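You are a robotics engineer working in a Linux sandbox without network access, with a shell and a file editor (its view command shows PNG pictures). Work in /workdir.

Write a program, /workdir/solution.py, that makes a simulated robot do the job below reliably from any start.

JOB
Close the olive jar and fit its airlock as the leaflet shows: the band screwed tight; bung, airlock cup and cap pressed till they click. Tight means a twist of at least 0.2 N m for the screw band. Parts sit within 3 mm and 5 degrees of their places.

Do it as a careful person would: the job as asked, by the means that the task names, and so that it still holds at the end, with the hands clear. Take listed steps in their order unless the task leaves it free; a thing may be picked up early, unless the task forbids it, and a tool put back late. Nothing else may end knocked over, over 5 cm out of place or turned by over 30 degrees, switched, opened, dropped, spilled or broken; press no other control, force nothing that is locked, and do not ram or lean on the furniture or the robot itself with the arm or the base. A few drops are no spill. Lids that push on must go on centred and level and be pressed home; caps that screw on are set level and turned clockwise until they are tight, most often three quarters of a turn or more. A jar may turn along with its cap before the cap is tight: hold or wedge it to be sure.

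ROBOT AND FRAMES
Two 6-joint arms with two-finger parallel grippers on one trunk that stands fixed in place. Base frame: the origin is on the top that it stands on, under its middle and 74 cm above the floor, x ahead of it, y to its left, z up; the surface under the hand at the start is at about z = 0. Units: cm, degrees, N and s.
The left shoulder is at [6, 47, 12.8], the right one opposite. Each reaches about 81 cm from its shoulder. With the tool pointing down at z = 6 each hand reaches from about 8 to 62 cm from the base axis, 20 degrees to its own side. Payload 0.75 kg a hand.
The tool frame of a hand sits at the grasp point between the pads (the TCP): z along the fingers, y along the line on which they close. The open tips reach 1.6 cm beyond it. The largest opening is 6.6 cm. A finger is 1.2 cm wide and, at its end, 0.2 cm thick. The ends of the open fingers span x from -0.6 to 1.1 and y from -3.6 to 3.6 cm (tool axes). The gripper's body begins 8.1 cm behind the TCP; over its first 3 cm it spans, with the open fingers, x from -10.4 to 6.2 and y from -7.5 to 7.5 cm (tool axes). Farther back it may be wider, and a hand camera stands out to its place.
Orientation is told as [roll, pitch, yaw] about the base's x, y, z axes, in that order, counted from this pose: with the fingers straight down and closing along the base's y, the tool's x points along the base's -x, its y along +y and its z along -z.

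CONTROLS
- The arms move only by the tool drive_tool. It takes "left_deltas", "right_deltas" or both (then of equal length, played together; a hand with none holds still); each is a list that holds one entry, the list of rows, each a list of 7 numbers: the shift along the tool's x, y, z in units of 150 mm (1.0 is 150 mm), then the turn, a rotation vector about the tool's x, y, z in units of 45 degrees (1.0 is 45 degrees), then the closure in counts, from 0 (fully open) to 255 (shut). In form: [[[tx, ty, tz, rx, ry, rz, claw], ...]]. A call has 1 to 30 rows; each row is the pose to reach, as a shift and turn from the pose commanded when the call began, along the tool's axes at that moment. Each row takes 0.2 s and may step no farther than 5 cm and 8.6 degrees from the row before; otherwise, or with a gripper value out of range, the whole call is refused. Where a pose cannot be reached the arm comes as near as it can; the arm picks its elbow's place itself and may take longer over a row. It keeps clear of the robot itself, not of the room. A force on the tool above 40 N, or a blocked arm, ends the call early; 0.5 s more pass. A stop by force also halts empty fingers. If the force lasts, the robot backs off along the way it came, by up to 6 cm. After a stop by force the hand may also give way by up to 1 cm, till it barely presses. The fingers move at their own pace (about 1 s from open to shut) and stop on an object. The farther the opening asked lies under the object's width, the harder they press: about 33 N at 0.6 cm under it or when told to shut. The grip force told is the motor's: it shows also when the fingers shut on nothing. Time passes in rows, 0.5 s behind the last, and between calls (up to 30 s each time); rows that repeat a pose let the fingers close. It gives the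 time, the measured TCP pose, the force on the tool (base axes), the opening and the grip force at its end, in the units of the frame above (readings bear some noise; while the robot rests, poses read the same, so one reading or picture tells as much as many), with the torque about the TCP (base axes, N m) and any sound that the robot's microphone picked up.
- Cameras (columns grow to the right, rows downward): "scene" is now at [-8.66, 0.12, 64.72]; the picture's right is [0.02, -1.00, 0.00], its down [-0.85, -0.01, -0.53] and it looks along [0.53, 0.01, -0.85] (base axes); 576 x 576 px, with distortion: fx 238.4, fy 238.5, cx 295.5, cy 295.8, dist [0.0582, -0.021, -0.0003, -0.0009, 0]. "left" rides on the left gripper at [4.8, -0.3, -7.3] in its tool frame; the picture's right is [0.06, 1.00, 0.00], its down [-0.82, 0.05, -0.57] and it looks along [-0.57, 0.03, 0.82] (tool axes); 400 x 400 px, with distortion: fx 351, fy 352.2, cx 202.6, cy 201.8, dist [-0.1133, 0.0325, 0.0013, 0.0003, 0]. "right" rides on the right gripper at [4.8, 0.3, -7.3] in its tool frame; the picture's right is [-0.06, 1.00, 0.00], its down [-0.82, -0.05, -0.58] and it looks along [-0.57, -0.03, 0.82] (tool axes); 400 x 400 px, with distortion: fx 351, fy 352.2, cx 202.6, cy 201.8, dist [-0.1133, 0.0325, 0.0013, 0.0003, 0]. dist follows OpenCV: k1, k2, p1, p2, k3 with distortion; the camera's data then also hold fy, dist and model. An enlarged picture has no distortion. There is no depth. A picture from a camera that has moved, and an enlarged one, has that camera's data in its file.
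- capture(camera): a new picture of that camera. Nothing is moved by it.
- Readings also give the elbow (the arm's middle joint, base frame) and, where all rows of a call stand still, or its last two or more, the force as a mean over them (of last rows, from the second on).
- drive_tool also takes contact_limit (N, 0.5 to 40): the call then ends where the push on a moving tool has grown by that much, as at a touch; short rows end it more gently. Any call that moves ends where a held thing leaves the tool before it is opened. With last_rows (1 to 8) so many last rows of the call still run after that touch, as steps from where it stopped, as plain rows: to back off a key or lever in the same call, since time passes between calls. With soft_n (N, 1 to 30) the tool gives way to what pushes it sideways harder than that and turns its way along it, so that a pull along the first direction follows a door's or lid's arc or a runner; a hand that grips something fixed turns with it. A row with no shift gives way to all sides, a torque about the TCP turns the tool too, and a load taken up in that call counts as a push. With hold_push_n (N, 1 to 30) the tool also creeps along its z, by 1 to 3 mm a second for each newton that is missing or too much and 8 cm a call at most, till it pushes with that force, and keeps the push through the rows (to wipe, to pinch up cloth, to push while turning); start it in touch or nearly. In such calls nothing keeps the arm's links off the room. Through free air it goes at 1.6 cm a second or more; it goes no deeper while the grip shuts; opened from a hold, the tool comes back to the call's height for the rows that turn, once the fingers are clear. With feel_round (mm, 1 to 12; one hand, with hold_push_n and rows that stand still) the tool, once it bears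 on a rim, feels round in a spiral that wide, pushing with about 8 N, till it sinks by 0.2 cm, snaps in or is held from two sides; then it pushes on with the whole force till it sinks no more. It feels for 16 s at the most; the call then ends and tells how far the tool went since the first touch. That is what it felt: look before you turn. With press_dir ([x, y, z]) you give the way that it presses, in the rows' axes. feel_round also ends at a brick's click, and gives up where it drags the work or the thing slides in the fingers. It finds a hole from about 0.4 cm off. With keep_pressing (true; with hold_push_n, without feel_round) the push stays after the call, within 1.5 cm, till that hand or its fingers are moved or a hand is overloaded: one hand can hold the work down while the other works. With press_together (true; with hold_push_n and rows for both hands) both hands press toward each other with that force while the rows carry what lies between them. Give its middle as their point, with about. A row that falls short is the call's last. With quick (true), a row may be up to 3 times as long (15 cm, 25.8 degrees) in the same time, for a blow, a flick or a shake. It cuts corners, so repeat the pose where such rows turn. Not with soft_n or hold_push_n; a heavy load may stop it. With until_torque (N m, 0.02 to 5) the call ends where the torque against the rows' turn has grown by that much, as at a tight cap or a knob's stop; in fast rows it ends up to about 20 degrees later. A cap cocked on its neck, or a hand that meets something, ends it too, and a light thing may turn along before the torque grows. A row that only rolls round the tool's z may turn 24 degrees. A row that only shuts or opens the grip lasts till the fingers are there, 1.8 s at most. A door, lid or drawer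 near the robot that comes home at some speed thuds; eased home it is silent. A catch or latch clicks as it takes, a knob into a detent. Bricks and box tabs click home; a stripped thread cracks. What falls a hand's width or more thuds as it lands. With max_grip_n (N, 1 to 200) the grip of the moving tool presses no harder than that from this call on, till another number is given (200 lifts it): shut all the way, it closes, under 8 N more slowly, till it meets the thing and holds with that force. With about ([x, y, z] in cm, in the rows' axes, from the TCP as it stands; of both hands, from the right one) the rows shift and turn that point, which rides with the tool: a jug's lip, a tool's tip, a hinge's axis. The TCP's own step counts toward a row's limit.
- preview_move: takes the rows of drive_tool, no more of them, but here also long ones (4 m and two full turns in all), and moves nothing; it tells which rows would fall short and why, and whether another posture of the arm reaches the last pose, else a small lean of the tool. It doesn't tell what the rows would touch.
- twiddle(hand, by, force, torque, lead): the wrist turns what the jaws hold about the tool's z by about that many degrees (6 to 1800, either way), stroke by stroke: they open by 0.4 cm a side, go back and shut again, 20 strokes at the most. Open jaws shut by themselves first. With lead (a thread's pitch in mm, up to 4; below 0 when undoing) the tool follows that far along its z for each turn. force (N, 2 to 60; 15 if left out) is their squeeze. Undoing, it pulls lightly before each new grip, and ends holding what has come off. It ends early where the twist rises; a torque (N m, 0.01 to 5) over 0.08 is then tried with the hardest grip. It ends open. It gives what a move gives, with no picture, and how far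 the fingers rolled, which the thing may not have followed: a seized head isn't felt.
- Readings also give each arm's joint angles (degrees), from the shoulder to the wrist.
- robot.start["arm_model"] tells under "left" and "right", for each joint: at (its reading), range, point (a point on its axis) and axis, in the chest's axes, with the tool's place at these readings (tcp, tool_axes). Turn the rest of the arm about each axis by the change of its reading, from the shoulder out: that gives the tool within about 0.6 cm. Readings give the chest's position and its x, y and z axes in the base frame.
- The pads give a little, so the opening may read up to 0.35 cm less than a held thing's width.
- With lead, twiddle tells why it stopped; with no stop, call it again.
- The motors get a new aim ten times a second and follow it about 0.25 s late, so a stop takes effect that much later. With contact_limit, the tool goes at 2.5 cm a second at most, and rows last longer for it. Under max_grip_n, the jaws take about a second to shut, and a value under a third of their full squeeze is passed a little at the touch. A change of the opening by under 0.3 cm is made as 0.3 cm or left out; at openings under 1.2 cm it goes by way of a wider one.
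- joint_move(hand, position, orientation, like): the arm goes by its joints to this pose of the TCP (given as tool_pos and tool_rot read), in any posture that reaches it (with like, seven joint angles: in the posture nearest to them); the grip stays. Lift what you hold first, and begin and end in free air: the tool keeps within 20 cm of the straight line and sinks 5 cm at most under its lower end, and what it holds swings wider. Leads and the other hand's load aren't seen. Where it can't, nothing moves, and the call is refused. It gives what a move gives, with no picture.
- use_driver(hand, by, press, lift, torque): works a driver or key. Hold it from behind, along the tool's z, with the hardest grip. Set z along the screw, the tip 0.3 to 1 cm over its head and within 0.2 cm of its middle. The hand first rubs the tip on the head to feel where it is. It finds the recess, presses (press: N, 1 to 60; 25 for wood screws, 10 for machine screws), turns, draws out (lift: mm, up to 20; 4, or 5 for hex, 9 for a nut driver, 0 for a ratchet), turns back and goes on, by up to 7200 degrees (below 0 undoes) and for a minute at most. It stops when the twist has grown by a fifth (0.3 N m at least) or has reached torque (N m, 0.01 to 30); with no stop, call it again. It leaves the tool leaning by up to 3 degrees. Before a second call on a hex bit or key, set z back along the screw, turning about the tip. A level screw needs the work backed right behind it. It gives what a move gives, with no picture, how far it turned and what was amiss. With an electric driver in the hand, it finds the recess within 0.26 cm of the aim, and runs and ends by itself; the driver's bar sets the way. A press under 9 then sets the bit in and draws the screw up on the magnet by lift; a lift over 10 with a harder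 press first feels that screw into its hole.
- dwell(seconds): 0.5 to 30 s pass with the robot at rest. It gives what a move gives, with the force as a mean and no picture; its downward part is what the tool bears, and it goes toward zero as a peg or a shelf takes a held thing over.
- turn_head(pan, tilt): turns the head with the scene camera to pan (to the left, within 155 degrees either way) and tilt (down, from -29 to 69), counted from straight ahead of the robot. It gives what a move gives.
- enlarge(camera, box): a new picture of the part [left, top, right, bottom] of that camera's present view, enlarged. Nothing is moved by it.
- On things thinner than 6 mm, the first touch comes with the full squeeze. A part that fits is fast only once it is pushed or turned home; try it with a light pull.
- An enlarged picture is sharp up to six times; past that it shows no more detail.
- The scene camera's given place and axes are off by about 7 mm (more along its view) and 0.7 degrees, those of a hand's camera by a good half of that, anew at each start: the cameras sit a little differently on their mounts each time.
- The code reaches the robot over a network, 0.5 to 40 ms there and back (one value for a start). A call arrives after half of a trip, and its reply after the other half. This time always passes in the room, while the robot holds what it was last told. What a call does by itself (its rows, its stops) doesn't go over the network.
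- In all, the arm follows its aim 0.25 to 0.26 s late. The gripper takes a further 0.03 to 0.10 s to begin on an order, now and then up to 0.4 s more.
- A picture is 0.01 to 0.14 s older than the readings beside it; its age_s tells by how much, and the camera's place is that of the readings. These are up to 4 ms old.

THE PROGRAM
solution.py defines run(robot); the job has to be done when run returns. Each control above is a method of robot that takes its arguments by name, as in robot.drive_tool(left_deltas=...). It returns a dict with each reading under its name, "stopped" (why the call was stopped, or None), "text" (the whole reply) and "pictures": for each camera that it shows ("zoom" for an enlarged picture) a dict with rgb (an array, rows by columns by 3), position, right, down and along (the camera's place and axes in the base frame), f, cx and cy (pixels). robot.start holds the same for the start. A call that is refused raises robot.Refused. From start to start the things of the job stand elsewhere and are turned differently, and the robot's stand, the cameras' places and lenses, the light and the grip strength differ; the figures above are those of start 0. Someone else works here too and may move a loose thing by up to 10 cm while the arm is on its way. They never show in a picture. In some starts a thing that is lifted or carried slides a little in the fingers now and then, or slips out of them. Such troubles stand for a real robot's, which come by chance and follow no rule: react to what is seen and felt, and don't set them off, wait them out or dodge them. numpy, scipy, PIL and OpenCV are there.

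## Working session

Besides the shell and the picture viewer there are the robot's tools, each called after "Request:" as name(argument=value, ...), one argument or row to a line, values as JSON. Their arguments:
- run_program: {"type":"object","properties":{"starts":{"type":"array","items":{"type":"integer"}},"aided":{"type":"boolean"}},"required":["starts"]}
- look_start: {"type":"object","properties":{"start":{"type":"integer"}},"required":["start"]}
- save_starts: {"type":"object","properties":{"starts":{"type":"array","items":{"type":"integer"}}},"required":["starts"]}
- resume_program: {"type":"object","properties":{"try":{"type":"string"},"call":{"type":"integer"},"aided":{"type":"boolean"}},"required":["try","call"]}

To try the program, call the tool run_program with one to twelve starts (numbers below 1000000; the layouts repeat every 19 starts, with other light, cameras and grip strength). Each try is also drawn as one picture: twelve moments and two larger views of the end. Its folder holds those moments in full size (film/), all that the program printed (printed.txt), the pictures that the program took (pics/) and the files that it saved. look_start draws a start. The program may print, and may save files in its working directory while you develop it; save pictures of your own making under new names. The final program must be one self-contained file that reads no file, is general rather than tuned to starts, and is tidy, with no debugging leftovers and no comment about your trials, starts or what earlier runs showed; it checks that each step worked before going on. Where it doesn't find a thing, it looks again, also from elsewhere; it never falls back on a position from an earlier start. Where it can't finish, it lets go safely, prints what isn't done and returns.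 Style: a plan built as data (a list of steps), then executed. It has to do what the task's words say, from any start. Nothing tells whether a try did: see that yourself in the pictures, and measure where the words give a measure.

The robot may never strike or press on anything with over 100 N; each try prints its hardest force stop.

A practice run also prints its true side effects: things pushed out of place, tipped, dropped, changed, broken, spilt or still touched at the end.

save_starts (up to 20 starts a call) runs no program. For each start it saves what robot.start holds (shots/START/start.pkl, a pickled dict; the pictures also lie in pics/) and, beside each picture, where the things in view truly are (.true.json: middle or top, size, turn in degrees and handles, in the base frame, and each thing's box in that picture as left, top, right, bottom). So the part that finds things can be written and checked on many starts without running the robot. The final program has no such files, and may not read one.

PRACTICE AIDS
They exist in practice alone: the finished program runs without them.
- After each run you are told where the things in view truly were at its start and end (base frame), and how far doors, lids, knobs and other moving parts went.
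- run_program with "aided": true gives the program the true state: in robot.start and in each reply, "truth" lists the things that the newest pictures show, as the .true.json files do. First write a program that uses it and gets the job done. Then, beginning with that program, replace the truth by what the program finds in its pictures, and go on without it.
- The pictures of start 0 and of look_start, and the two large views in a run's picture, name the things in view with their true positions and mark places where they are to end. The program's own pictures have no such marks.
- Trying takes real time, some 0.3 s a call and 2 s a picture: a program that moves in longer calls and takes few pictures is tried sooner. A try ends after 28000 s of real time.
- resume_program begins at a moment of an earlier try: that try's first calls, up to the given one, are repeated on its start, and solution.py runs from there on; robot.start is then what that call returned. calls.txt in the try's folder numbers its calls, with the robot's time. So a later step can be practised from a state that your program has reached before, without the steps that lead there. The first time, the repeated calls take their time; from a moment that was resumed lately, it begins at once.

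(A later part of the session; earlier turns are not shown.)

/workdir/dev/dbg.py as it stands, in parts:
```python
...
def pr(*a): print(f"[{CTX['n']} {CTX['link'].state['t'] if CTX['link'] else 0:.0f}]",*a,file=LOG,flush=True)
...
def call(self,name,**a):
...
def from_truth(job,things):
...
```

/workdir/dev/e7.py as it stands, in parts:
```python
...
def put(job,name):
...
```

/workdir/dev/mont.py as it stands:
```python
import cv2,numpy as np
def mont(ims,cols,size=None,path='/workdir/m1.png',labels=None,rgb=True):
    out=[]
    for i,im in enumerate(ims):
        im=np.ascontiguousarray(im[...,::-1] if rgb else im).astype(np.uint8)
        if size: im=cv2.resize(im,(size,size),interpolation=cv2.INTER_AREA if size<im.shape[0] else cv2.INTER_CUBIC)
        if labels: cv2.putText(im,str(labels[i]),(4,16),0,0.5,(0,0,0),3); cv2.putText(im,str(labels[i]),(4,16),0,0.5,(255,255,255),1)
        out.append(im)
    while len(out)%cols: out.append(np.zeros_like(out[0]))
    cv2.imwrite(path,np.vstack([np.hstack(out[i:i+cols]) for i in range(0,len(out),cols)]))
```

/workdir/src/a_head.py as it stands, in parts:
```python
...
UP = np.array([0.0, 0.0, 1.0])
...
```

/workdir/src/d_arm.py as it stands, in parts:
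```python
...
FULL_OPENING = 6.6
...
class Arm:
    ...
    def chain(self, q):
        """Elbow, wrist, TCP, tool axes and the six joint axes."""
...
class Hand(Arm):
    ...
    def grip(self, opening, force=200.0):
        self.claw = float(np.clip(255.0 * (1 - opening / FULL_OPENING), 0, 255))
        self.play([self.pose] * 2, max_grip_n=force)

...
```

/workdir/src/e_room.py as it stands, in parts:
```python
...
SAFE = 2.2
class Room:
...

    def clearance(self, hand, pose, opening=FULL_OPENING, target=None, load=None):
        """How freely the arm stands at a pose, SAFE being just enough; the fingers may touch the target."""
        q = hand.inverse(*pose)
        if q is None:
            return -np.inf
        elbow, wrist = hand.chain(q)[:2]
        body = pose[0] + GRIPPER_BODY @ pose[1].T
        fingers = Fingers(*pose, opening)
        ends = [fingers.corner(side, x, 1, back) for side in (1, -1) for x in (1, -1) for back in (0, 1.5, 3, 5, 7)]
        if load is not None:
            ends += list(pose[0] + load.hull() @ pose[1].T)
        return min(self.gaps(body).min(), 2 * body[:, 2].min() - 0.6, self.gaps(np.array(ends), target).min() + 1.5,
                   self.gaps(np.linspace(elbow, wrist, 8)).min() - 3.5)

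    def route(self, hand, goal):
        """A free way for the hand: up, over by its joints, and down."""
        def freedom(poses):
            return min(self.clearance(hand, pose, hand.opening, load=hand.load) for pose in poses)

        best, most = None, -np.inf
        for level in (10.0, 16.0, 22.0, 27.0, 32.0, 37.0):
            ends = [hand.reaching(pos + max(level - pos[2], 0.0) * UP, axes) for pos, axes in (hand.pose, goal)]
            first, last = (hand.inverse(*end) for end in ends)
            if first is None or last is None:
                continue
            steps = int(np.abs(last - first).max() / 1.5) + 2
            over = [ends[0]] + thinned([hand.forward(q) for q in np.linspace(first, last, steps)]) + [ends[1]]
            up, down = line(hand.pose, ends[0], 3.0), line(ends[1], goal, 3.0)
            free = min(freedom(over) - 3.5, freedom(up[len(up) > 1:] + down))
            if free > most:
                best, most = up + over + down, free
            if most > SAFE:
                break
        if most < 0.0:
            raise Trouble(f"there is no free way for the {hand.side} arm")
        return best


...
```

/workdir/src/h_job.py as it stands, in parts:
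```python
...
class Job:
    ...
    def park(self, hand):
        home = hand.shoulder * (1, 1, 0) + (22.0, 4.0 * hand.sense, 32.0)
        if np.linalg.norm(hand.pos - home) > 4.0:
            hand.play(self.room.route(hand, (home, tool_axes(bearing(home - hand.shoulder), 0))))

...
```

```bash
cd /workdir && cat src/h_job.py dev/mk.sh dev/dbg.py dev/e7.py
```

```text
# ---------------------------------------------------------------- the job

def spread(points, reach):
    return np.vstack([points + step for step in np.vstack([np.eye(3), -np.eye(3)]) * reach])


def backed(pose, distance):
    return pose[0] - distance * pose[1][:, 2], pose[1]


class Job:
    def __init__(self, robot):
        self.link = Link(robot)
        self.hands = self.link.hands
        self.room = Room(self.hands)

    # -- choosing hands and grasps

    def grasp(self, hand, name, body, pitch, rise, target):
        """The best tool axes for holding the part at a pitch where the body is, or None."""
        part, best, most = PARTS[name], None, -np.inf
        upright = body.axis[2] > 0.7
        first = bearing(body.pos - hand.shoulder) if upright else bearing(body.axis)
        for azimuth in first + np.arange(-180, 180, 15):
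            axes = body.frame() @ tool_axes(azimuth, pitch)
            poses = [part.pose(body, axes, clear) for clear in (0.0, rise / 2, rise)]
            if abs(axes[2, 1]) > 0.05 or any(hand.inverse(*pose, spare=2.0) is None for pose in poses[::-2]):
                continue
            joints = [hand.inverse(*poses[0])]
            free = min(self.room.clearance(hand, pose, min(part.width + 2.2, FULL_OPENING), target) for pose in poses)
            merit = min(free, 4.0) - 0.005 * abs(joints[0][5]) - 0.02 * abs(joints[0][3])
            if free > SAFE and merit > most:
                best, most = axes, merit
        return best

    def seat(self, name):
        return Body(((name, 0.0),), self.room.things["jar"].at(PARTS[name].seat))

    def ways_to_seat(self, name):
        """Hands, pitches and tool axes with which the part can be set in its place, the best first."""
        part, seat = PARTS[name], self.seat(name)
        for pitch in part.pitches:
            for hand in sorted(self.hands, key=lambda h: np.linalg.norm(h.shoulder - seat.pos)):
                axes = self.grasp(hand, name, seat, pitch, part.entry - part.seat + 2.5, "jar")
                if axes is not None:
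                    yield hand, pitch, axes

    def way_to_take(self, hand, name, body, pitch):
        return self.grasp(hand, name, body, pitch, 5.0, name)

    # -- single moves

    def travel(self, hand, goal):
        for other in self.hands:
            if other is not hand:
                self.park(other)
        high = hand.reaching(goal[0] + 2.0 * UP, goal[1])
        hand.play(self.room.route(hand, high) + line(high, (goal[0], high[1]), 0.8))

    def park(self, hand):
        home = hand.shoulder * (1, 1, 0) + (22.0, 4.0 * hand.sense, 32.0)
        if np.linalg.norm(hand.pos - home) > 4.0:
            hand.play(self.room.route(hand, (home, tool_axes(bearing(home - hand.shoulder), 0))))

    def sight(self, hand, body, reach, lean):
        """Measure a body that stands near where it is expected, and what the hand holds, in one picture."""
        held = [hand.held] if hand.load else []
        view = hand.view(np.vstack([spread(body.hull(), 0.8 * reach + 0.2)] + [spread(h.hull(), 0.5) for h in held]))
        if held:
            hand.held = held[0] = self.confirm(fit(view, held[0], 0.7, 0.5, 3.0))
        return hand.level(self.confirm(fit(view, body, reach, 0.8 * reach, lean, held)))

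    @staticmethod
    def confirm(body):
        if body.support < 0.4:
            raise Trouble(f"the {body.parts[-1][0]} is not where it was expected")
        return body

    def take(self, hand, name, axes):
        part, body = PARTS[name], self.room.things[name]
        rise = body.hull()[:, 2].max() - body.at(part.pinch)[2] + part.bite + 0.7
        hand.claw = 255.0 * max(1 - (part.width + 2.2) / FULL_OPENING, 0.0)
        self.travel(hand, backed(part.pose(body, axes, rise), 5.0))
        for reach, lean in ((2.5, 3.0), (1.0, 1.0), (0.6, 0.5), (0.6, 0.5), (0.6, 0.5)):
            body = self.sight(hand, body, reach, lean)
            if body.axis[2] < 0.7:
                axes = turn((0, 0, bearing(body.axis) - bearing(self.room.things[name].axis))) @ axes
            self.room.things[name] = body
            goal = part.pose(body, axes)
            if reach < 2 and np.linalg.norm(flat(goal[0] - hand.pos)) < 0.13 and np.linalg.norm(turn_vector(axes @ hand.axes.T)) < 2:
                break
            hand.stroke(*part.pose(body, axes, rise))
        hand.shift(goal[0] + 0.15 * UP - hand.pos, 0.6)
        hand.held = body
        hand.grip(0.0, part.force)
        del self.room.things[name]
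        hand.shift(5.0 * UP)
        hand.held = self.confirm(fit(hand.view(spread(hand.held.hull(), 0.9)), hand.held, 1.0, 0.8, 4.0))
        return body.pos[2]

    @staticmethod
    def carrying(hand, body, axes, clear=0.0):
        """The pose near the given axes that brings the held part to where the body is, raised by clear."""
        axes = turn(swing(axes @ hand.load.axis, body.axis)) @ axes
        return body.pos - axes @ hand.load.pos + clear * UP, axes

    def stack(self, name):
        jar = self.room.things["jar"]
        return Body(tuple((n, PARTS[n].seat if n in PARTS else 0.0) for n in PARTS[name].sits_on), jar.pos)

    def align(self, hand, name, axes):
        """Bring the held part right over its seat; gives how far down it has to go."""
        part, stack = PARTS[name], self.stack(name)
        self.travel(hand, backed(self.carrying(hand, stack, axes, self.room.stack_top + 1.5), 4.5))
        for reach, lean in ((2.5, 0.05 if part.sits_on == ("jar",) else 0.7), (0.8, 0.05), (0.4, 0.05), (0.4, 0.05)):
            before = stack.at(part.entry)
            stack = self.sight(hand, stack, reach, lean)
            self.room.things["jar"].pos = stack.pos
            steady = reach < 2 and np.linalg.norm(flat(stack.at(part.entry) - before)) < 0.1
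            hand.settle(*self.carrying(hand, stack, axes, part.entry + (0.7 if steady else 1.6)), 0.05 if steady else 0.2)
            if steady:
                break
        return hand.held.pos[2] - stack.at(part.seat)[2]

    def let_go(self, hand, name, by):
        hand.load = None
        hand.grip(min(hand.opening + by, FULL_OPENING))

    # -- the steps

    def free_spots(self, name):
        """Ways to lay the part on the table as it lies now, clear of everything, the roomiest first."""
        body = self.room.things[name]
        grid = block((10, 46), (-36, 36), (0, 0))[::2] + body.middle[2] * UP
        gaps = self.room.gaps(flat(grid), name)
        merit = np.minimum(gaps, 12.0) - 0.04 * np.linalg.norm(grid - body.middle, axis=1)
        for spot in grid[[i for i in np.argsort(-merit) if gaps[i] > 7.0]]:
            for yaw in range(0, 360, 360 if abs(body.axis[2]) > 0.7 else 45):
                yield body.moved(spot - body.middle, turn((0, 0, yaw)))

    def relay(self, name):
        """Move the part to where it can be taken with a grasp that seats it."""
        body = self.room.things[name]
        pitches = [base + tilt for tilt in (0, 15, -15, 30, -30) for base in ((0,) if abs(body.axis[2]) > 0.7 else (90, -90))]
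        givers = [(hand, pitch, self.way_to_take(hand, name, body, pitch)) for pitch in pitches for hand in self.hands]
        givers = [giver for giver in givers if giver[2] is not None]
        for taker, taker_pitch, _ in self.ways_to_seat(name) if givers else ():
            for spot in self.free_spots(name):
                if self.way_to_take(taker, name, spot, taker_pitch) is None:
                    continue
                for hand, pitch, axes in givers:
                    spot_axes = self.way_to_take(hand, name, spot, pitch)
                    if spot_axes is not None:
                        level = self.take(hand, name, axes)
                        return self.set_down(hand, name, spot.moved((level - spot.pos[2]) * UP), spot_axes)
        raise Trouble(f"no hand can bring the {name} within reach")

    def set_down(self, hand, name, spot, axes):
        pos, axes = self.carrying(hand, spot, axes)
        self.travel(hand, (pos + 4.0 * UP, axes))
        hand.settle(pos + 1.5 * UP, axes, 0.5)
        for _ in range(2):
            hand.shift((pos[2] - 0.8 - hand.pos[2]) * UP, 0.3, contact_limit=8.0)
            if hand.pos[2] < pos[2] + 0.7:
                break
        self.room.things[name] = replace(hand.held, axis=spot.axis)
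        self.let_go(hand, name, 2.2)
        hand.shift(6.0 * UP)

    def fetch(self, name):
        """Take the part with a grasp that can seat it; gives the hand and its axes at the seat."""
        for _ in range(3):
            for hand, pitch, seat_axes in self.ways_to_seat(name):
                axes = self.way_to_take(hand, name, self.room.things[name], pitch)
                if axes is not None:
                    self.take(hand, name, axes)
                    return hand, seat_axes
            self.relay(name)
        raise Trouble(f"no grasp can seat the {name}")
#!/bin/bash
cd /workdir; cat src/[a-y]_*.py dev/dbg.py "${@/#/dev/}" > solution.py; python3 -m py_compile solution.py

import pickle, sys, time, traceback
np.set_printoptions(precision=2, suppress=True, linewidth=160)
LOG=open('log.txt','w'); SAVED=[]; CTX={'tag':'','link':None,'n':0}
def pr(*a): print(f"[{CTX['n']} {CTX['link'].state['t'] if CTX['link'] else 0:.0f}]",*a,file=LOG,flush=True)
KEY={'olive jar':'jar','stoneware weight':'weight','rubber seal':'seal','lid with a hole':'lid','airlock float':'float','screw band':'band','rubber bung':'bung','airlock cup':'cup','airlock cap':'cap','airlock holder':'holder','leaflet':'leaflet'}
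def plain(v): return dict(vars(v)) if hasattr(v,'pos') else [plain(x) for x in v] if isinstance(v,(list,tuple)) and v and hasattr(v[0],'pos') else v
def keep(tag,view,**kw): SAVED.append(dict(tag=tag,n=CTX['n'],view=dict(vars(view)),**{k:plain(v) for k,v in kw.items()}))
def dump(): pickle.dump(SAVED,open('saved.pkl','wb'))
def show(h,tag=''):
    s=h.link.state
    pr(tag,'p',h.pos,'F',h.reading('contact_force'),s.get(h.side+'_mean force'),'M',h.reading('moment'),'w',h.opening,h.reading('grasp_force'))
_fit=fit
def fit(view,model,reach,depth,lean,others=()):
    out=_fit(view,model,reach,depth,lean,others); name='+'.join(n for n,_ in model.parts) if hasattr(model,'parts') else 'fingers'
    keep(name,view,guess=model,body=out,others=list(others),args=(reach,depth,lean))
    pr(f'  fit#{len(SAVED)-1}',name,'moved',out.middle-model.middle,'turn',swing(model.axis,out.axis) if hasattr(model,'parts') else '','at',out.pos,f'sup {out.support:.2f}', f'fill {fill(view,out,others):.2f}' if hasattr(model,'parts') else '', f'rel {others[0].pos-out.at(others[0].pos[2]-out.pos[2])}' if others else '')
    return out
_call=Link.call
def call(self,name,**a):
    CTX['link']=self; CTX['n']+=1
    r=_call(self,name,**a)
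    if r.get('stopped'): pr('STOP',r['stopped'])
    if name not in('capture','enlarge'):
        lines=[l for l in r['text'].split('\n') if not l.startswith(('left_','right_','t:','chest','head','stopped in')) and l.strip() and 'joints allow' not in l]
        if lines: pr('TEXT',' | '.join(lines)[:400])
    if 'truth' in r and name in('capture','enlarge'):
        T={KEY[t['name']]:t for t in r['truth']}; CTX.setdefault('T',{}).update(T); J=CTX['T'].get('jar')
        if J:
            near=[f"{k} {np.array(t['centre'])-flat(J['centre'])} tilt {t['tilt']}"+(f" yaw {t['yaw']}" if k=='band' else '') for k,t in T.items() if t['centre'][2]>10 and k!='leaflet']
            if 'jar' in T and T['jar']['centre']+[T['jar']['yaw'],T['jar']['tilt']]!=CTX.get('J'): CTX['J']=T['jar']['centre']+[T['jar']['yaw'],T['jar']['tilt']]; near.append(f"JAR {CTX['J']}")
            near=[x for x in near if x not in CTX.get('near',[])]; CTX['near']=CTX.get('near',[])[-12:]+near
            if near: pr('   TRUE','; '.join(near))
    return r
Link.call=call
def traced(cls,*names):
    for n in names:
        def wrap_(f,n=n):
            def g(self,*a,**k):
                pr(n,*[x.side if isinstance(x,Hand) else x for x in a if isinstance(x,(str,int,float,Hand))])
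                return f(self,*a,**k)
            return g
        if hasattr(cls,n): setattr(cls,n,wrap_(getattr(cls,n)))
traced(Job,'take','align','fetch','let_go','relay','put','screw','press','survey','find','recover','set_down','check')
def from_truth(job,things):
    T={KEY[t['name']]:t for t in things}; cols=[]
    for n,t in T.items():
        c=np.array(t['centre'],float)
        if n=='leaflet':
            for a in np.arange(-21,21.1,3):
                for b in np.arange(-9,9.1,3): cols.append((*(c+a*heading(t['yaw'])+b*heading(t['yaw']+90))[:2],2,26.5*(1-abs(b)/9.65)))
        elif n=='holder': cols+=[(c[0],c[1]+d,3.4,2.2) for d in(-1.5,1.5)]
        elif n=='cup' and t['tilt']>45: ax=heading(t['yaw']+CUPSIGN); job.room.things[n]=Body(((n,0.),),c-3.5*ax,ax)
        else: job.room.things[n]=Body(((n,0.),),flat(c))
    job.room.fixtures=np.array(cols)
CUPSIGN=-90
def check(job,h,name,others=()):
    b=job.seat(name); v=h.view(spread(b.hull(),1.2)); g=fit(v,b,1.0,1.2,4); pr('CHECK',name,g.pos-b.pos,swing(UP,g.axis)); return g
def put(job,name):
    part=PARTS[name]; h,axes=job.fetch(name); pr('load',h.load.pos,h.load.axis,'lean',h.lean,'w',h.opening)
    for k in range(3):
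        depth=job.align(h,name,axes); p0=h.pos; pr(f'depth {depth:.2f} miss',h.held.pos-job.seat(name).pos)
        if name=='band': h.bear_down(depth-0.4)
        elif name=='float': h.bear_down(depth-2.3)
        else: h.bear_down(depth+0.1,part.push)
        pr('went',h.pos-p0,'short',round(depth+(h.pos-p0)[2],2)); show(h)
        h.ease()
        v=h.view(spread(h.held.hull(),1.2)); g=h.held=fit(v,h.held,0.7,0.5,5); pr('PROUD',g.pos-job.seat(name).pos,swing(UP,g.axis))
        if name in('float','seal') or g.pos[2]-job.seat(name).pos[2]<part.proud: break
        h.shift(UP*3)
    return h
def tap(job,h,name,opening,forces):
    R=h.axes; top=job.seat(name).at(SHAPES[name].height); p=top-1.6*R[:,2]
    h.shift(UP*3.5); h.grip(opening); h.settle(p+UP*1.5,R,.15); g=check(job,h,name); p=p+flat(g.at(SHAPES[name].height)-top)
    for F in forces:
        h.settle(p+UP*1.5,R,.1); p0=h.pos; h.bear_down(p0[2]-p[2]+.2,F); show(h,f'pressed {F}'); pr('went',h.pos-p0); h.ease()
    h.settle(p+UP*2.5,R,.3); return check(job,h,name)
def screw(job):
    name='band'; part=PARTS[name]; b=job.seat(name).moved(UP*0.6)
    h=min(job.hands,key=lambda h:np.linalg.norm(h.shoulder-b.pos)); az=bearing(b.pos-h.shoulder); R=tool_axes(az,0)
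    h.claw=0; job.travel(h,part.pose(b,R,6))
    for reach,lean in((2.5,2),(.8,1),(.5,1)):
        b=job.sight(h,b,reach,lean); h.settle(*part.pose(b,R,2.2),.1)
    R=tool_axes(az+150,0); h.play(line(h.pose,(h.pos,tool_axes(az+75,0)),3)); h.play(line(h.pose,(h.pos,R),3)); h.settle(*part.pose(b,R,2.2),.1)
    b=job.sight(h,b,.8,1); h.settle(*part.pose(b,R,2.2),.06); h.bear_down(h.pos[2]-part.pose(b,R)[0][2]); h.grip(0,30); show(h,'gripped'); h.bear_down(0,5)
    for k in range(10):
        p,R=h.pose; r=h.play([(p-UP*.4*a/360,turn((0,0,-a))@R) for a in (6,12,18,24,30)],until_torque=.35); show(h,f'turn {30*k+30} q6 {h.joints[5]}'); h.view(spread(b.hull(),.5)) if k%3==0 else 0
        if r['stopped']: break
    h.ease(); h.grip(6.6); h.shift(UP*4); check(job,h,name)
    for k in range(2):
        R=tool_axes(az,0); h.play(line(h.pose,(h.pos,R),3)); b=job.sight(h,b,1.5,1); h.settle(*part.pose(b,R,2.2),.1);  b=job.sight(h,b,.8,1); h.settle(*part.pose(b,R,2.2),.06); h.bear_down(h.pos[2]-part.pose(b,R)[0][2])
        r=job.link.call('twiddle',hand=h.side,by=400,force=25,torque=.35,lead=4); pr(r['text'][:50]); show(h,'twiddled'); h.claw=0; h.grip(6.6); h.shift(UP*4); check(job,h,name)
def run(robot):
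    job=Job(robot); from_truth(job,robot.start['truth'])
    try:
        for h in job.hands: job.park(h); h.calibrate()
        h=put(job,'weight'); job.let_go(h,'',0.6); h.shift(UP*7,1); check(job,h,'weight')
        h=put(job,'seal'); job.let_go(h,'',0.8); tap(job,h,'seal',4.2,[12]); job.room.stack_top=16.7
        h=put(job,'lid'); job.let_go(h,'',1.0); h.shift(UP*2.5); h.settle(*backed(h.pose,2),.5); check(job,h,'lid'); job.room.stack_top=18.3
        h=put(job,'band'); job.let_go(h,'',1.0); h.shift(UP*2.5); h.settle(*backed(h.pose,2),.5); check(job,h,'band')
        screw(job)
        h=put(job,'bung'); job.let_go(h,'',1.0); tap(job,h,'bung',1.7,[10,20,30]); job.room.stack_top=19.7
        h=put(job,'cup'); job.let_go(h,'',1.5); h.shift(UP*2.5); h.settle(*backed(h.pose,2),.5); check(job,h,'cup')
    except Exception: pr(traceback.format_exc())
    finally: dump()
```

```bash
cd /workdir && cat dev/env.py dev/sh.py dev/prof.py && tail -20 runs/011_start8/log.txt && ls runs/011_start8 && ls shots/8 shots/8/pics && cat shots/8/pics/*scene.true.json | head -c 3000; ls pics | head -30
```

```text
import glob,pickle,json,sys,time
for f in sorted(glob.glob('/workdir/src/[a-y]_*.py')): exec(compile(open(f).read(),f,'exec'),globals())
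from mont import mont
np.set_printoptions(precision=2, suppress=True, linewidth=160)
def rpy2R(r): return Rotation.from_euler('xyz',r,degrees=True).as_matrix()@np.diag([-1.,1,-1])
def draw(view,models,im=None,k=1,others=()):
    im=view.rgb.copy() if im is None else im
    if k!=1: im=cv2.resize(im,None,fx=k,fy=k,interpolation=cv2.INTER_CUBIC)
    for m in models:
        e=m.edges(view,[o for o in others if o is not m])
        for p,s in zip(view.project(e.points),np.abs(e.side).max(0) if len(e.points) else []):
            cv2.circle(im,tuple(np.int32(((p+.5)*k-.5)*16)),12,(0,255,255) if s else (255,0,255),-1,cv2.LINE_AA,4)
    return im
def crop(view,body,im,k=1,m=1.25):
    px=view.project(body.hull()); c=((px.min(0)+px.max(0))/2+.5)*k; s=int((px.max(0)-px.min(0)).max()*m*k)
    return cv2.getRectSubPix(im,(s,s),tuple(float(x) for x in c))
KEY={'olive jar':'jar','stoneware weight':'weight','rubber seal':'seal','lid with a hole':'lid','airlock float':'float','screw band':'band','rubber bung':'bung','airlock cup':'cup','airlock cap':'cap','airlock holder':'holder','leaflet':'leaflet'}
def truth(s): return {KEY[t['name']]:t for t in json.load(open(f'/workdir/shots/{s%19}/pics/000_scene.true.json'))['things']}
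def last(n=-1): return sorted(glob.glob('/workdir/runs/*'))[n]
def load(d=None):
    out=pickle.load(open((d or last())+'/saved.pkl','rb'))
    for s in out:
        v=View.__new__(View); v.__dict__.update(s['view']); s['view']=v
        for k,b in s.items():
            if isinstance(b,dict) and 'parts' in b: s[k]=Body(**b)
            elif k=='others': s[k]=[Body(**o) for o in b]
            elif isinstance(b,dict) and 'opening' in b: s[k]=Fingers(**b)
    return out
"""sh.py [run] n n n ... : show fits"""
from env import *
a=sys.argv[1:]; raw='-r' in a; a=[x for x in a if x!='-r']; size=400; d=None
if a[0].startswith('s='): size=int(a.pop(0)[2:])
if a[0].startswith('r'): d=glob.glob(f'/workdir/runs/{int(a.pop(0)[1:]):03d}_*')[0]
S=load(d); ims=[];lab=[]
for i in map(int,a):
    s=S[i]; v=s['view']; ms=([s['body']] if 'body' in s else [])+s.get('others',[])
    k=2 if size>450 else 1
    ims.append(v.rgb if raw else draw(v,ms,k=k,others=s.get('others',[]))); lab.append(f"{i} {s['tag']} {ms[0].support if ms else 0:.2f}")
mont(ims,min(len(ims),1600//size),size,labels=lab)
from env import *
import env
def setshape(name,prof): SHAPES[name]=Shape(tuple(map(tuple,prof)),SHAPES[name].tint)
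def calibrate(name,make,params,views,iters=5,sig=0.06,verbose=True):
    keys=list(params); x0=np.array([params[k] for k in keys],float); x=x0.copy()
    P=lambda x: np.array(make(**dict(zip(keys,x))),float)
    bodies=[b for v,b in views]
    for it in range(iters):
        setshape(name,P(x)); V=P(x); dV=np.array([(P(x+1e-4*e)-V)/1e-4 for e in np.eye(len(x))])
        H=np.eye(len(x))/sig**2; g=-(x-x0)/sig**2
        for i,(v,_) in enumerate(views):
            b=bodies[i]=refine(v,bodies[i],5); e=b.edges(v)
            fine=np.clip(v.scale(b.middle)/45,.7,1.6); w=fine*(2 if it<2 else 1.2)
            off,tr=nearest_edges(v,v.logs(.8*fine),e,w); px,nr=e.in_picture(v)
            pull=np.column_stack([((v.project(e.points+.01*k)-px)*nr).sum(1)/.01 for k in np.eye(3)])
            Jp=np.column_stack([pull,np.radians(np.cross(e.points-b.middle,pull))])
            foot=dict(b.parts)[name]
            d=e.points-b.at(foot); z=d@b.axis; rad=d-z[:,None]*b.axis; r=np.linalg.norm(rad,axis=1); rad=unit(rad)
            A=V; B=np.roll(V,-1,0); q=np.c_[r,z][:,None]
            s=np.clip(((q-A)*(B-A)).sum(2)/((B-A)**2).sum(1),0,1); dist=np.linalg.norm(A+s[...,None]*(B-A)-q,axis=2); k=dist.argmin(1); s=s[np.arange(len(k)),k]
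            dq=dV[:,k]*(1-s)[:,None]+dV[:,(k+1)%len(V)]*s[:,None]
            Jx=(dq[...,0]*(pull*rad).sum(1)+dq[...,1]*(pull@b.axis)).T*(dist.min(1)<1e-3)[:,None]
            W=tr/(1+(off/(.6*w))**2)/(2*fine)**2
            Hpp=Jp.T*W@Jp+np.diag([1,1,1,.04,.04,.04]); Hxp=Jx.T*W@Jp
            H+=Jx.T*W@Jx-Hxp@np.linalg.solve(Hpp,Hxp.T); g+=Jx.T*W@off-Hxp@np.linalg.solve(Hpp,Jp.T*W@off)
        x=x+np.linalg.solve(H,g)
    setshape(name,P(x)); sd=np.sqrt(np.diag(np.linalg.inv(H)))
    if verbose: print(name,' '.join(f'{k}={a:.3f}({s:.3f})' for k,a,s in zip(keys,x,sd)),'sup',[round(b.support,2) for b in bodies])
    return bodies
MODELS={
'weight':(lambda c,cz,h,rs,z1,z2,rk,ck:((0,0),(2.1-c,0),(2.1,cz),(2.1,h),(rs,h),(rs,z1),(rk,z2),(rk,2.65-ck),(rk-ck,2.65),(0,2.65)),dict(c=.18,cz=.18,h=.95,rs=.72,z1=1.7,z2=1.9,rk=.9,ck=.15)),
'seal':(lambda ri,ro,c,h:((ri,0),(ro-c,0),(ro,c),(ro,h),(2.6,h),(2.6,.8),(ri,.8)),dict(ri=1.9,ro=2.15,c=.1,h=.6)),
'lid':(lambda ri,rs,c,z1,z2,rc,ci:((ri,0),(rs-c,0),(rs,c),(rs,z1),(2.6,z1),(2.6,z2),(rc,z2),(rc,2.2),(ri+ci,2.2),(ri,2.2-ci)),dict(ri=.98,rs=1.82,c=.12,z1=.52,z2=.7,rc=1.3,ci=.08)),
'band':(lambda ri,ro,c,rt,t:((ri,0),(ro,0),(ro,1.8-c),(ro-c,1.8),(rt,1.8),(rt,1.8-t),(ri,1.8-t)),dict(ri=2.72,ro=2.98,c=.1,rt=2.2,t=.2)),
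'bung':(lambda ri,rp,c,cz,h,ct,ci:((ri,0),(rp-c,0),(rp,cz),(rp,h),(1.4,h),(1.4,2.6-ct),(1.4-ct,2.6),(ri+ci,2.6),(ri,2.6-ci)),dict(ri=.48,rp=.96,c=.13,cz=.2,h=1.2,ct=.08,ci=.12)),
'float':(lambda ri,c:((ri,0),(1.1,0),(1.1,3.4-c),(1.1-c,3.4),(0,3.4),(0,3.2),(ri,3.2)),dict(ri=.95,c=.15)),
'cap':(lambda ro,c:((1.85,0),(ro,0),(ro,1.2-c),(ro-c,1.2),(0,1.2),(0,1.0),(1.85,1.0)),dict(ro=2.08,c=.1)),
}
[15 23]   fit#5 weight moved [-0.07  0.09  0.33] turn [ 0.32  0.15 -0.01] at [12.51  2.63  2.29] sup 0.83 fill 0.89 
[15 23] load [ 0.06 -0.    3.  ] [-0.08  0.01 -1.  ] lean [ 5.35 -0.15  0.  ] w 1.68
[15 23] align right weight
[15 23] Traceback (most recent call last):
  File "solution.py", line 1122, in run
    h=put(job,'weight'); job.let_go(h,'',0.6); h.shift(UP*7,1); check(job,h,'weight')
  File "solution.py", line 1087, in put
    depth=job.align(h,name,axes); p0=h.pos; pr(f'depth {depth:.2f} miss',h.held.pos-job.seat(name).pos)
  File "solution.py", line 1066, in g
    return f(self,*a,**k)
  File "solution.py", line 960, in align
    self.travel(hand, backed(self.carrying(hand, stack, axes, self.room.stack_top + 1.5), 4.5))
    ~~~~~~~~~~~^^^^^^^^^^^^^^^^^^^^^^^^^^^^^^^^^^^^^^^^^^^^^^^^^^^^^^^^^^^^^^^^^^^^^^^^^^^^^^^^
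  File "solution.py", line 904, in travel
    hand.play(self.room.route(hand, high) + line(high, (goal[0], high[1]), 0.8))
              ~~~~~~~~~~~~~~~^^^^^^^^^^^^
  File "solution.py", line 795, in route
    raise Trouble(f"there is no free way for the {hand.side} arm")
<run_path>.Trouble: there is no free way for the right arm

calls.txt
film
film.png
log.txt
pics
printed.txt
saved.pkl
solution.py
shots/8:
pics
start.pkl

shots/8/pics:
000_left.json
000_left.png
000_left.true.json
000_right.json
000_right.png
000_right.true.json
000_scene.json
000_scene.png
000_scene.true.json
{"time_s": 0.0, "things": [{"name": "olive jar", "centre": [27.6, -8.0, 8.3], "size": [11.5, 11.5, 16.5], "yaw": -98.0, "tilt": 0, "foot_top_z": [0.0, 16.5], "box": [308, 287, 354, 346]}, {"name": "stoneware weight", "centre": [12.9, 2.6, 1.3], "size": [4.2, 4.2, 2.6], "yaw": 97.0, "tilt": 0, "foot_top_z": [0.0, 2.7], "box": [281, 370, 298, 387]}, {"name": "rubber seal", "centre": [38.6, 0.1, 0.4], "size": [5.2, 5.2, 0.8], "yaw": -93.0, "tilt": 0, "foot_top_z": [0.0, 0.8], "box": [292, 290, 308, 303]}, {"name": "lid with a hole", "centre": [14.3, 29.9, 1.1], "size": [5.2, 5.2, 2.2], "yaw": -12.0, "tilt": 0, "foot_top_z": [0.0, 2.2], "box": [174, 362, 196, 382]}, {"name": "airlock float", "centre": [26.2, -34.2, 1.7], "size": [2.2, 2.2, 3.4], "yaw": 27.0, "tilt": 0, "foot_top_z": [0.0, 3.4], "box": [415, 326, 428, 338]}, {"name": "screw band", "centre": [38.4, 15.5, 0.9], "size": [6.0, 6.0, 1.8], "yaw": 5.0, "tilt": 0, "foot_top_z": [0.0, 1.8], "box": [242, 287, 261, 306]}, {"name": "rubber bung", "centre": [37.5, -32.8, 1.3], "size": [2.8, 2.8, 2.6], "yaw": 27.0, "tilt": 0, "foot_top_z": [0.0, 2.6], "box": [401, 294, 413, 304]}, {"name": "airlock cup", "centre": [45.3, -8.3, 1.8], "size": [3.6,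 3.6, 7.0], "yaw": 167.0, "tilt": 90, "foot_top_z": [0.0, 3.6], "box": [314, 271, 336, 285]}, {"name": "airlock cap", "centre": [18.8, -21.5, 0.6], "size": [4.2, 4.2, 1.2], "yaw": -34.0, "tilt": 0, "foot_top_z": [0.0, 1.2], "box": [371, 350, 388, 366]}, {"name": "airlock holder", "centre": [35.5, -21.0, 1.1], "size": [8.0, 5.6, 2.2], "yaw": -90.0, "tilt": 0, "foot_top_z": [0.0, 2.2], "box": [353, 296, 384, 315]}]}
```

View /workdir/start0/pics/000_scene.png

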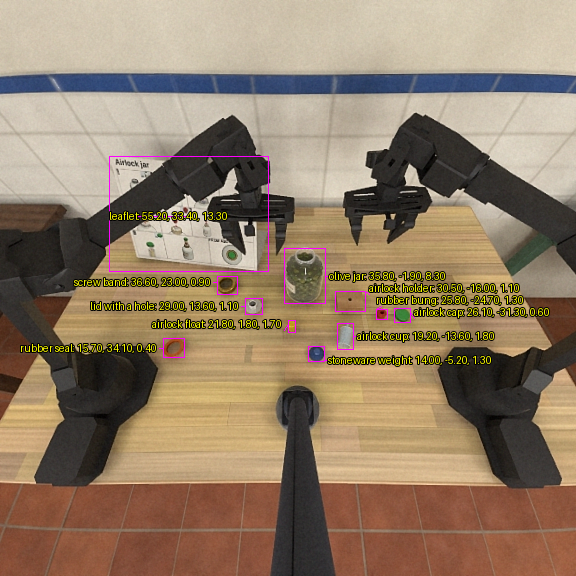

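```bash
cd /workdir && python3 - <<'E'
import re
p='src/e_room.py'; s=open(p).read()
s=s.replace('''    def clearance(self, hand, pose, opening=FULL_OPENING, target=None, load=None):
        """How freely the arm stands at a pose, SAFE being just enough; the fingers may touch the target."""''','''    def clearance(self, hand, pose, opening=FULL_OPENING, target=None, load=None, sag=0.0):
        """How freely the arm stands at a pose, SAFE being just enough; the fingers may touch the target."""''')
s=s.replace('''        elbow, wrist = hand.chain(q)[:2]
        body''','''        elbow, wrist = hand.chain(q)[:2]
        pose = (pose[0] - sag * UP, pose[1])
        body''')
s=s.replace('''        def freedom(poses):
            return min(self.clearance(hand, pose, hand.opening, load=hand.load) for pose in poses)''','''        def freedom(poses, sag=0.0):
            return min(self.clearance(hand, pose, hand.opening, load=hand.load, sag=sag) for pose in poses)''')
s=s.replace("min(freedom(over) - 3.5, freedom","min(freedom(over, 3.5), freedom")
open(p,'w').write(s)
E
dev/mk.sh e7.py
```

```text
(no output)
```

Request:
run_program(
  starts=[8],
  aided=true,
)

```text
start 8: the program ran to its end; ended at 63 s after 38 calls; force stops 0; side effects: none; picture: runs/012_start8/film.png
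truly, at the start (base frame, cm): olive jar middle [27.6, -8.0, 8.3], turned -98.0 degrees; stoneware weight middle [12.9, 2.6, 1.3], turned 97.0 degrees; rubber seal middle [38.6, 0.1, 0.4], turned -93.0 degrees; lid with a hole middle [14.3, 29.9, 1.1], turned -12.0 degrees; airlock float middle [26.2, -34.2, 1.7], turned 27.0 degrees; screw band middle [38.4, 15.5, 0.9], turned 5.0 degrees; rubber bung middle [37.5, -32.8, 1.3], turned 27.0 degrees; airlock cup middle [45.3, -8.3, 1.8], turned 167.0 degrees; airlock cap middle [18.8, -21.5, 0.6], turned -34.0 degrees; airlock holder middle [35.5, -21.0, 1.1], turned -90.0 degrees
truly, at the end (base frame, cm): olive jar middle [27.6, -8.0, 8.3], turned -98.0 degrees; stoneware weight middle [27.5, -8.1, 14.4], turned 17.0 degrees; rubber seal middle [42.1, -0.8, 0.4], turned -97.0 degrees; lid with a hole middle [14.3, 29.9, 1.1], turned -12.0 degrees; airlock float middle [26.2, -34.2, 1.7], turned 27.0 degrees; screw band middle [38.4, 15.5, 0.9], turned 5.0 degrees; rubber bung middle [37.5, -32.8, 1.3], turned 27.0 degrees; airlock cup middle [45.3, -8.3, 1.8], turned 167.0 degrees; airlock cap middle [18.8, -21.5, 0.6], turned -34.0 degrees; airlock holder middle [35.5, -21.0, 1.1], turned -90.0 degrees; leaflet middle [67.9, 13.3, 13.3], turned -89.0 degrees
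```

```bash
cd /workdir && cut -c1-220 runs/012_start8/log.txt | tail -50
```

```text
[2 2]   fit#0 fingers moved [ 0.21 -0.29 -0.62] turn  at [28.47 42.74 31.18] sup 0.97  
[4 4]   fit#1 fingers moved [-0.66  0.09 -0.12] turn  at [ 27.54 -42.76  31.74] sup 1.00  
[4 4] fetch weight
[4 4] take right weight
[7 13]   fit#2 weight moved [ 0.68  0.41 -0.57] turn [-0.86 -5.37  0.  ] at [13.71  2.99 -0.56] sup 0.92 fill 0.93 
[9 16]   fit#3 weight moved [-0.02  0.07  0.08] turn [ 0.    0.15 -0.  ] at [12.68  3.23 -0.44] sup 0.92 fill 0.92 
[11 18]   fit#4 weight moved [ 0.   -0.01  0.  ] turn [0.02 0.02 0.  ] at [12.7   3.22 -0.43] sup 0.91 fill 0.93 
[15 23]   fit#5 weight moved [-0.1  -0.05  0.23] turn [ 0.17  0.12 -0.01] at [12.51  2.5   2.27] sup 0.83 fill 0.88 
[15 23] load [0.13 0.06 3.06] [-0.08  0.   -1.  ] lean [ 5.27 -0.04  0.  ] w 1.68
[15 23] align right weight
[17 28]    TRUE weight [-0.6 -1.  24.5] tilt 1
[17 28]   fit#6 weight moved [ 0.03 -0.03 -0.05] turn [-0.2  -0.09  0.  ] at [27.55 -8.32 22.97] sup 0.95 fill 0.82 
[17 28]   fit#7 jar moved [0.44 0.55 0.01] turn [ 0. -0.  0.] at [28.04 -7.45  0.01] sup 0.80 fill 0.97 rel [-0.49 -0.87  0.  ]
[20 32]    TRUE weight [ 0.  -0.1 19.5] tilt 0
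[20 32]   fit#8 weight moved [ 0.01 -0.01  0.03] turn [ 0.01  0.03 -0.  ] at [28.14 -7.44 18.06] sup 0.91 fill 0.91 
[20 32]   fit#9 jar moved [ 0.08 -0.01 -0.13] turn [-0. -0.  0.] at [28.12 -7.46 -0.12] sup 0.82 fill 0.99 rel [0.02 0.02 0.  ]
[22 36] depth 4.01 miss [-0.01  0.01  4.01]
[23 39] went [-0.04  0.01 -3.99] short 0.02
[23 39]  p [28.03 -7.53 16.06] F [0.8, 1.6, 8.3] [-0.21, -3.3, 2.51] M [-0.19, 0.24, -0.05] w 1.68 12.2
[25 40]    TRUE weight [-0.1 -0.1 14.4] tilt 0
[25 40]   fit#10 weight moved [-0.01 -0.02 -0.01] turn [ 0.04 -0.09  0.  ] at [28.06 -7.44 12.97] sup 0.65 fill 0.73 
[25 40] PROUD [-0.06  0.01  0.01] [-0.32 -0.04  0.  ]
[25 40] let_go right  0.6
[28 43]   fit#11 weight moved [-0.    0.03  0.06] turn [-0.23 -0.07  0.  ] at [28.11 -7.44 13.02] sup 0.81 fill 0.94 
[28 43] CHECK weight [-0.    0.02  0.06] [-0.23 -0.07  0.  ]
[28 43] fetch seal
[28 43] take left seal
[31 53]   fit#12 seal moved [ 0.11 -0.46  0.3 ] turn [-1.05 -0.89  0.  ] at [38.71 -0.37  0.3 ] sup 0.95 fill 0.96 
[33 56]   fit#13 seal moved [ 0.08  0.06 -0.18] turn [ 0.29  0.04 -0.  ] at [38.67 -0.16  0.12] sup 0.97 fill 0.87 
[37 61]   fit#14 seal moved [0.1  0.   0.59] turn [-0.68  3.74  0.14] at [38.21  0.29  2.72] sup 0.95 fill 0.79 
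[37 61] load [ 0.16 -2.17  1.55] [-0.32  0.06 -0.94] lean [-0.19  1.13  0.  ] w 0.73
[37 61] align left seal
[38 63] STOP stopped in row 5 (left hand): the held thing left the tool; the commanded pose is now the measured one
[38 63] Traceback (most recent call last):
  File "solution.py", line 1124, in run
    h=put(job,'seal'); job.let_go(h,'',0.8); tap(job,h,'seal',4.2,[12]); job.room.stack_top=16.7
  File "solution.py", line 1088, in put
    depth=job.align(h,name,axes); p0=h.pos; pr(f'depth {depth:.2f} miss',h.held.pos-job.seat(name).pos)
  File "solution.py", line 1067, in g
    return f(self,*a,**k)
  File "solution.py", line 961, in align
    self.travel(hand, backed(self.carrying(hand, stack, axes, self.room.stack_top + 1.5), 4.5))
    ~~~~~~~~~~~^^^^^^^^^^^^^^^^^^^^^^^^^^^^^^^^^^^^^^^^^^^^^^^^^^^^^^^^^^^^^^^^^^^^^^^^^^^^^^^^
  File "solution.py", line 905, in travel
    hand.play(self.room.route(hand, high) + line(high, (goal[0], high[1]), 0.8))
    ~~~~~~~~~^^^^^^^^^^^^^^^^^^^^^^^^^^^^^^^^^^^^^^^^^^^^^^^^^^^^^^^^^^^^^^^^^^^
  File "solution.py", line 622, in play
    raise Trouble(f"the {self.side} arm {reply['stopped']}")
<run_path>.Trouble: the left arm stopped in row 5 (left hand): the held thing left the tool; the commanded pose is now the measured one
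```

```bash
cd /workdir && python3 - <<'E'
p='dev/e7.py'; s=open(p).read()
s=s.replace('''def put(job,name):
''','''def put(job,name):
    for k in range(4):
        try: return put1(job,name)
        except Trouble as e:
            pr('TROUBLE',e)
            for h in job.hands: h.load=None; h.grip(6.6); job.park(h)
            T=job.link.call('capture',camera='scene')['truth']; J=job.room.things['jar']
            from_truth(job,[t for t in T if t['centre'][2]<10 or t['name']=='leaflet']); job.room.things['jar']=J
def put1(job,name):
''')
open(p,'w').write(s)
E
dev/mk.sh e7.py
```

```text
(no output)
```

Request:
run_program(
  starts=[8],
  aided=true,
)

```text
start 8: the program ran to its end; ended at 401 s after 201 calls; force stops 1, the hardest at 40 N; side effects: oj bung is still touched; picture: runs/013_start8/film.png
truly, at the start (base frame, cm): olive jar middle [27.6, -8.0, 8.3], turned -98.0 degrees; stoneware weight middle [12.9, 2.6, 1.3], turned 97.0 degrees; rubber seal middle [38.6, 0.1, 0.4], turned -93.0 degrees; lid with a hole middle [14.3, 29.9, 1.1], turned -12.0 degrees; airlock float middle [26.2, -34.2, 1.7], turned 27.0 degrees; screw band middle [38.4, 15.5, 0.9], turned 5.0 degrees; rubber bung middle [37.5, -32.8, 1.3], turned 27.0 degrees; airlock cup middle [45.3, -8.3, 1.8], turned 167.0 degrees; airlock cap middle [18.8, -21.5, 0.6], turned -34.0 degrees; airlock holder middle [35.5, -21.0, 1.1], turned -90.0 degrees
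truly, at the end (base frame, cm): olive jar middle [26.0, -8.3, 8.3], turned 171.0 degrees; lid with a hole middle [26.0, -8.3, 17.2], turned 41.0 degrees; airlock float middle [26.2, -34.2, 1.7], turned 27.0 degrees; screw band middle [26.0, -8.3, 16.2], turned 62.0 degrees; rubber bung middle [26.0, -8.3, 18.4], turned 58.0 degrees; airlock cup middle [45.3, -8.3, 1.8], turned 167.0 degrees; airlock cap middle [18.8, -21.5, 0.6], turned -34.0 degrees; airlock holder middle [35.5, -21.0, 1.1], turned -90.0 degrees
```

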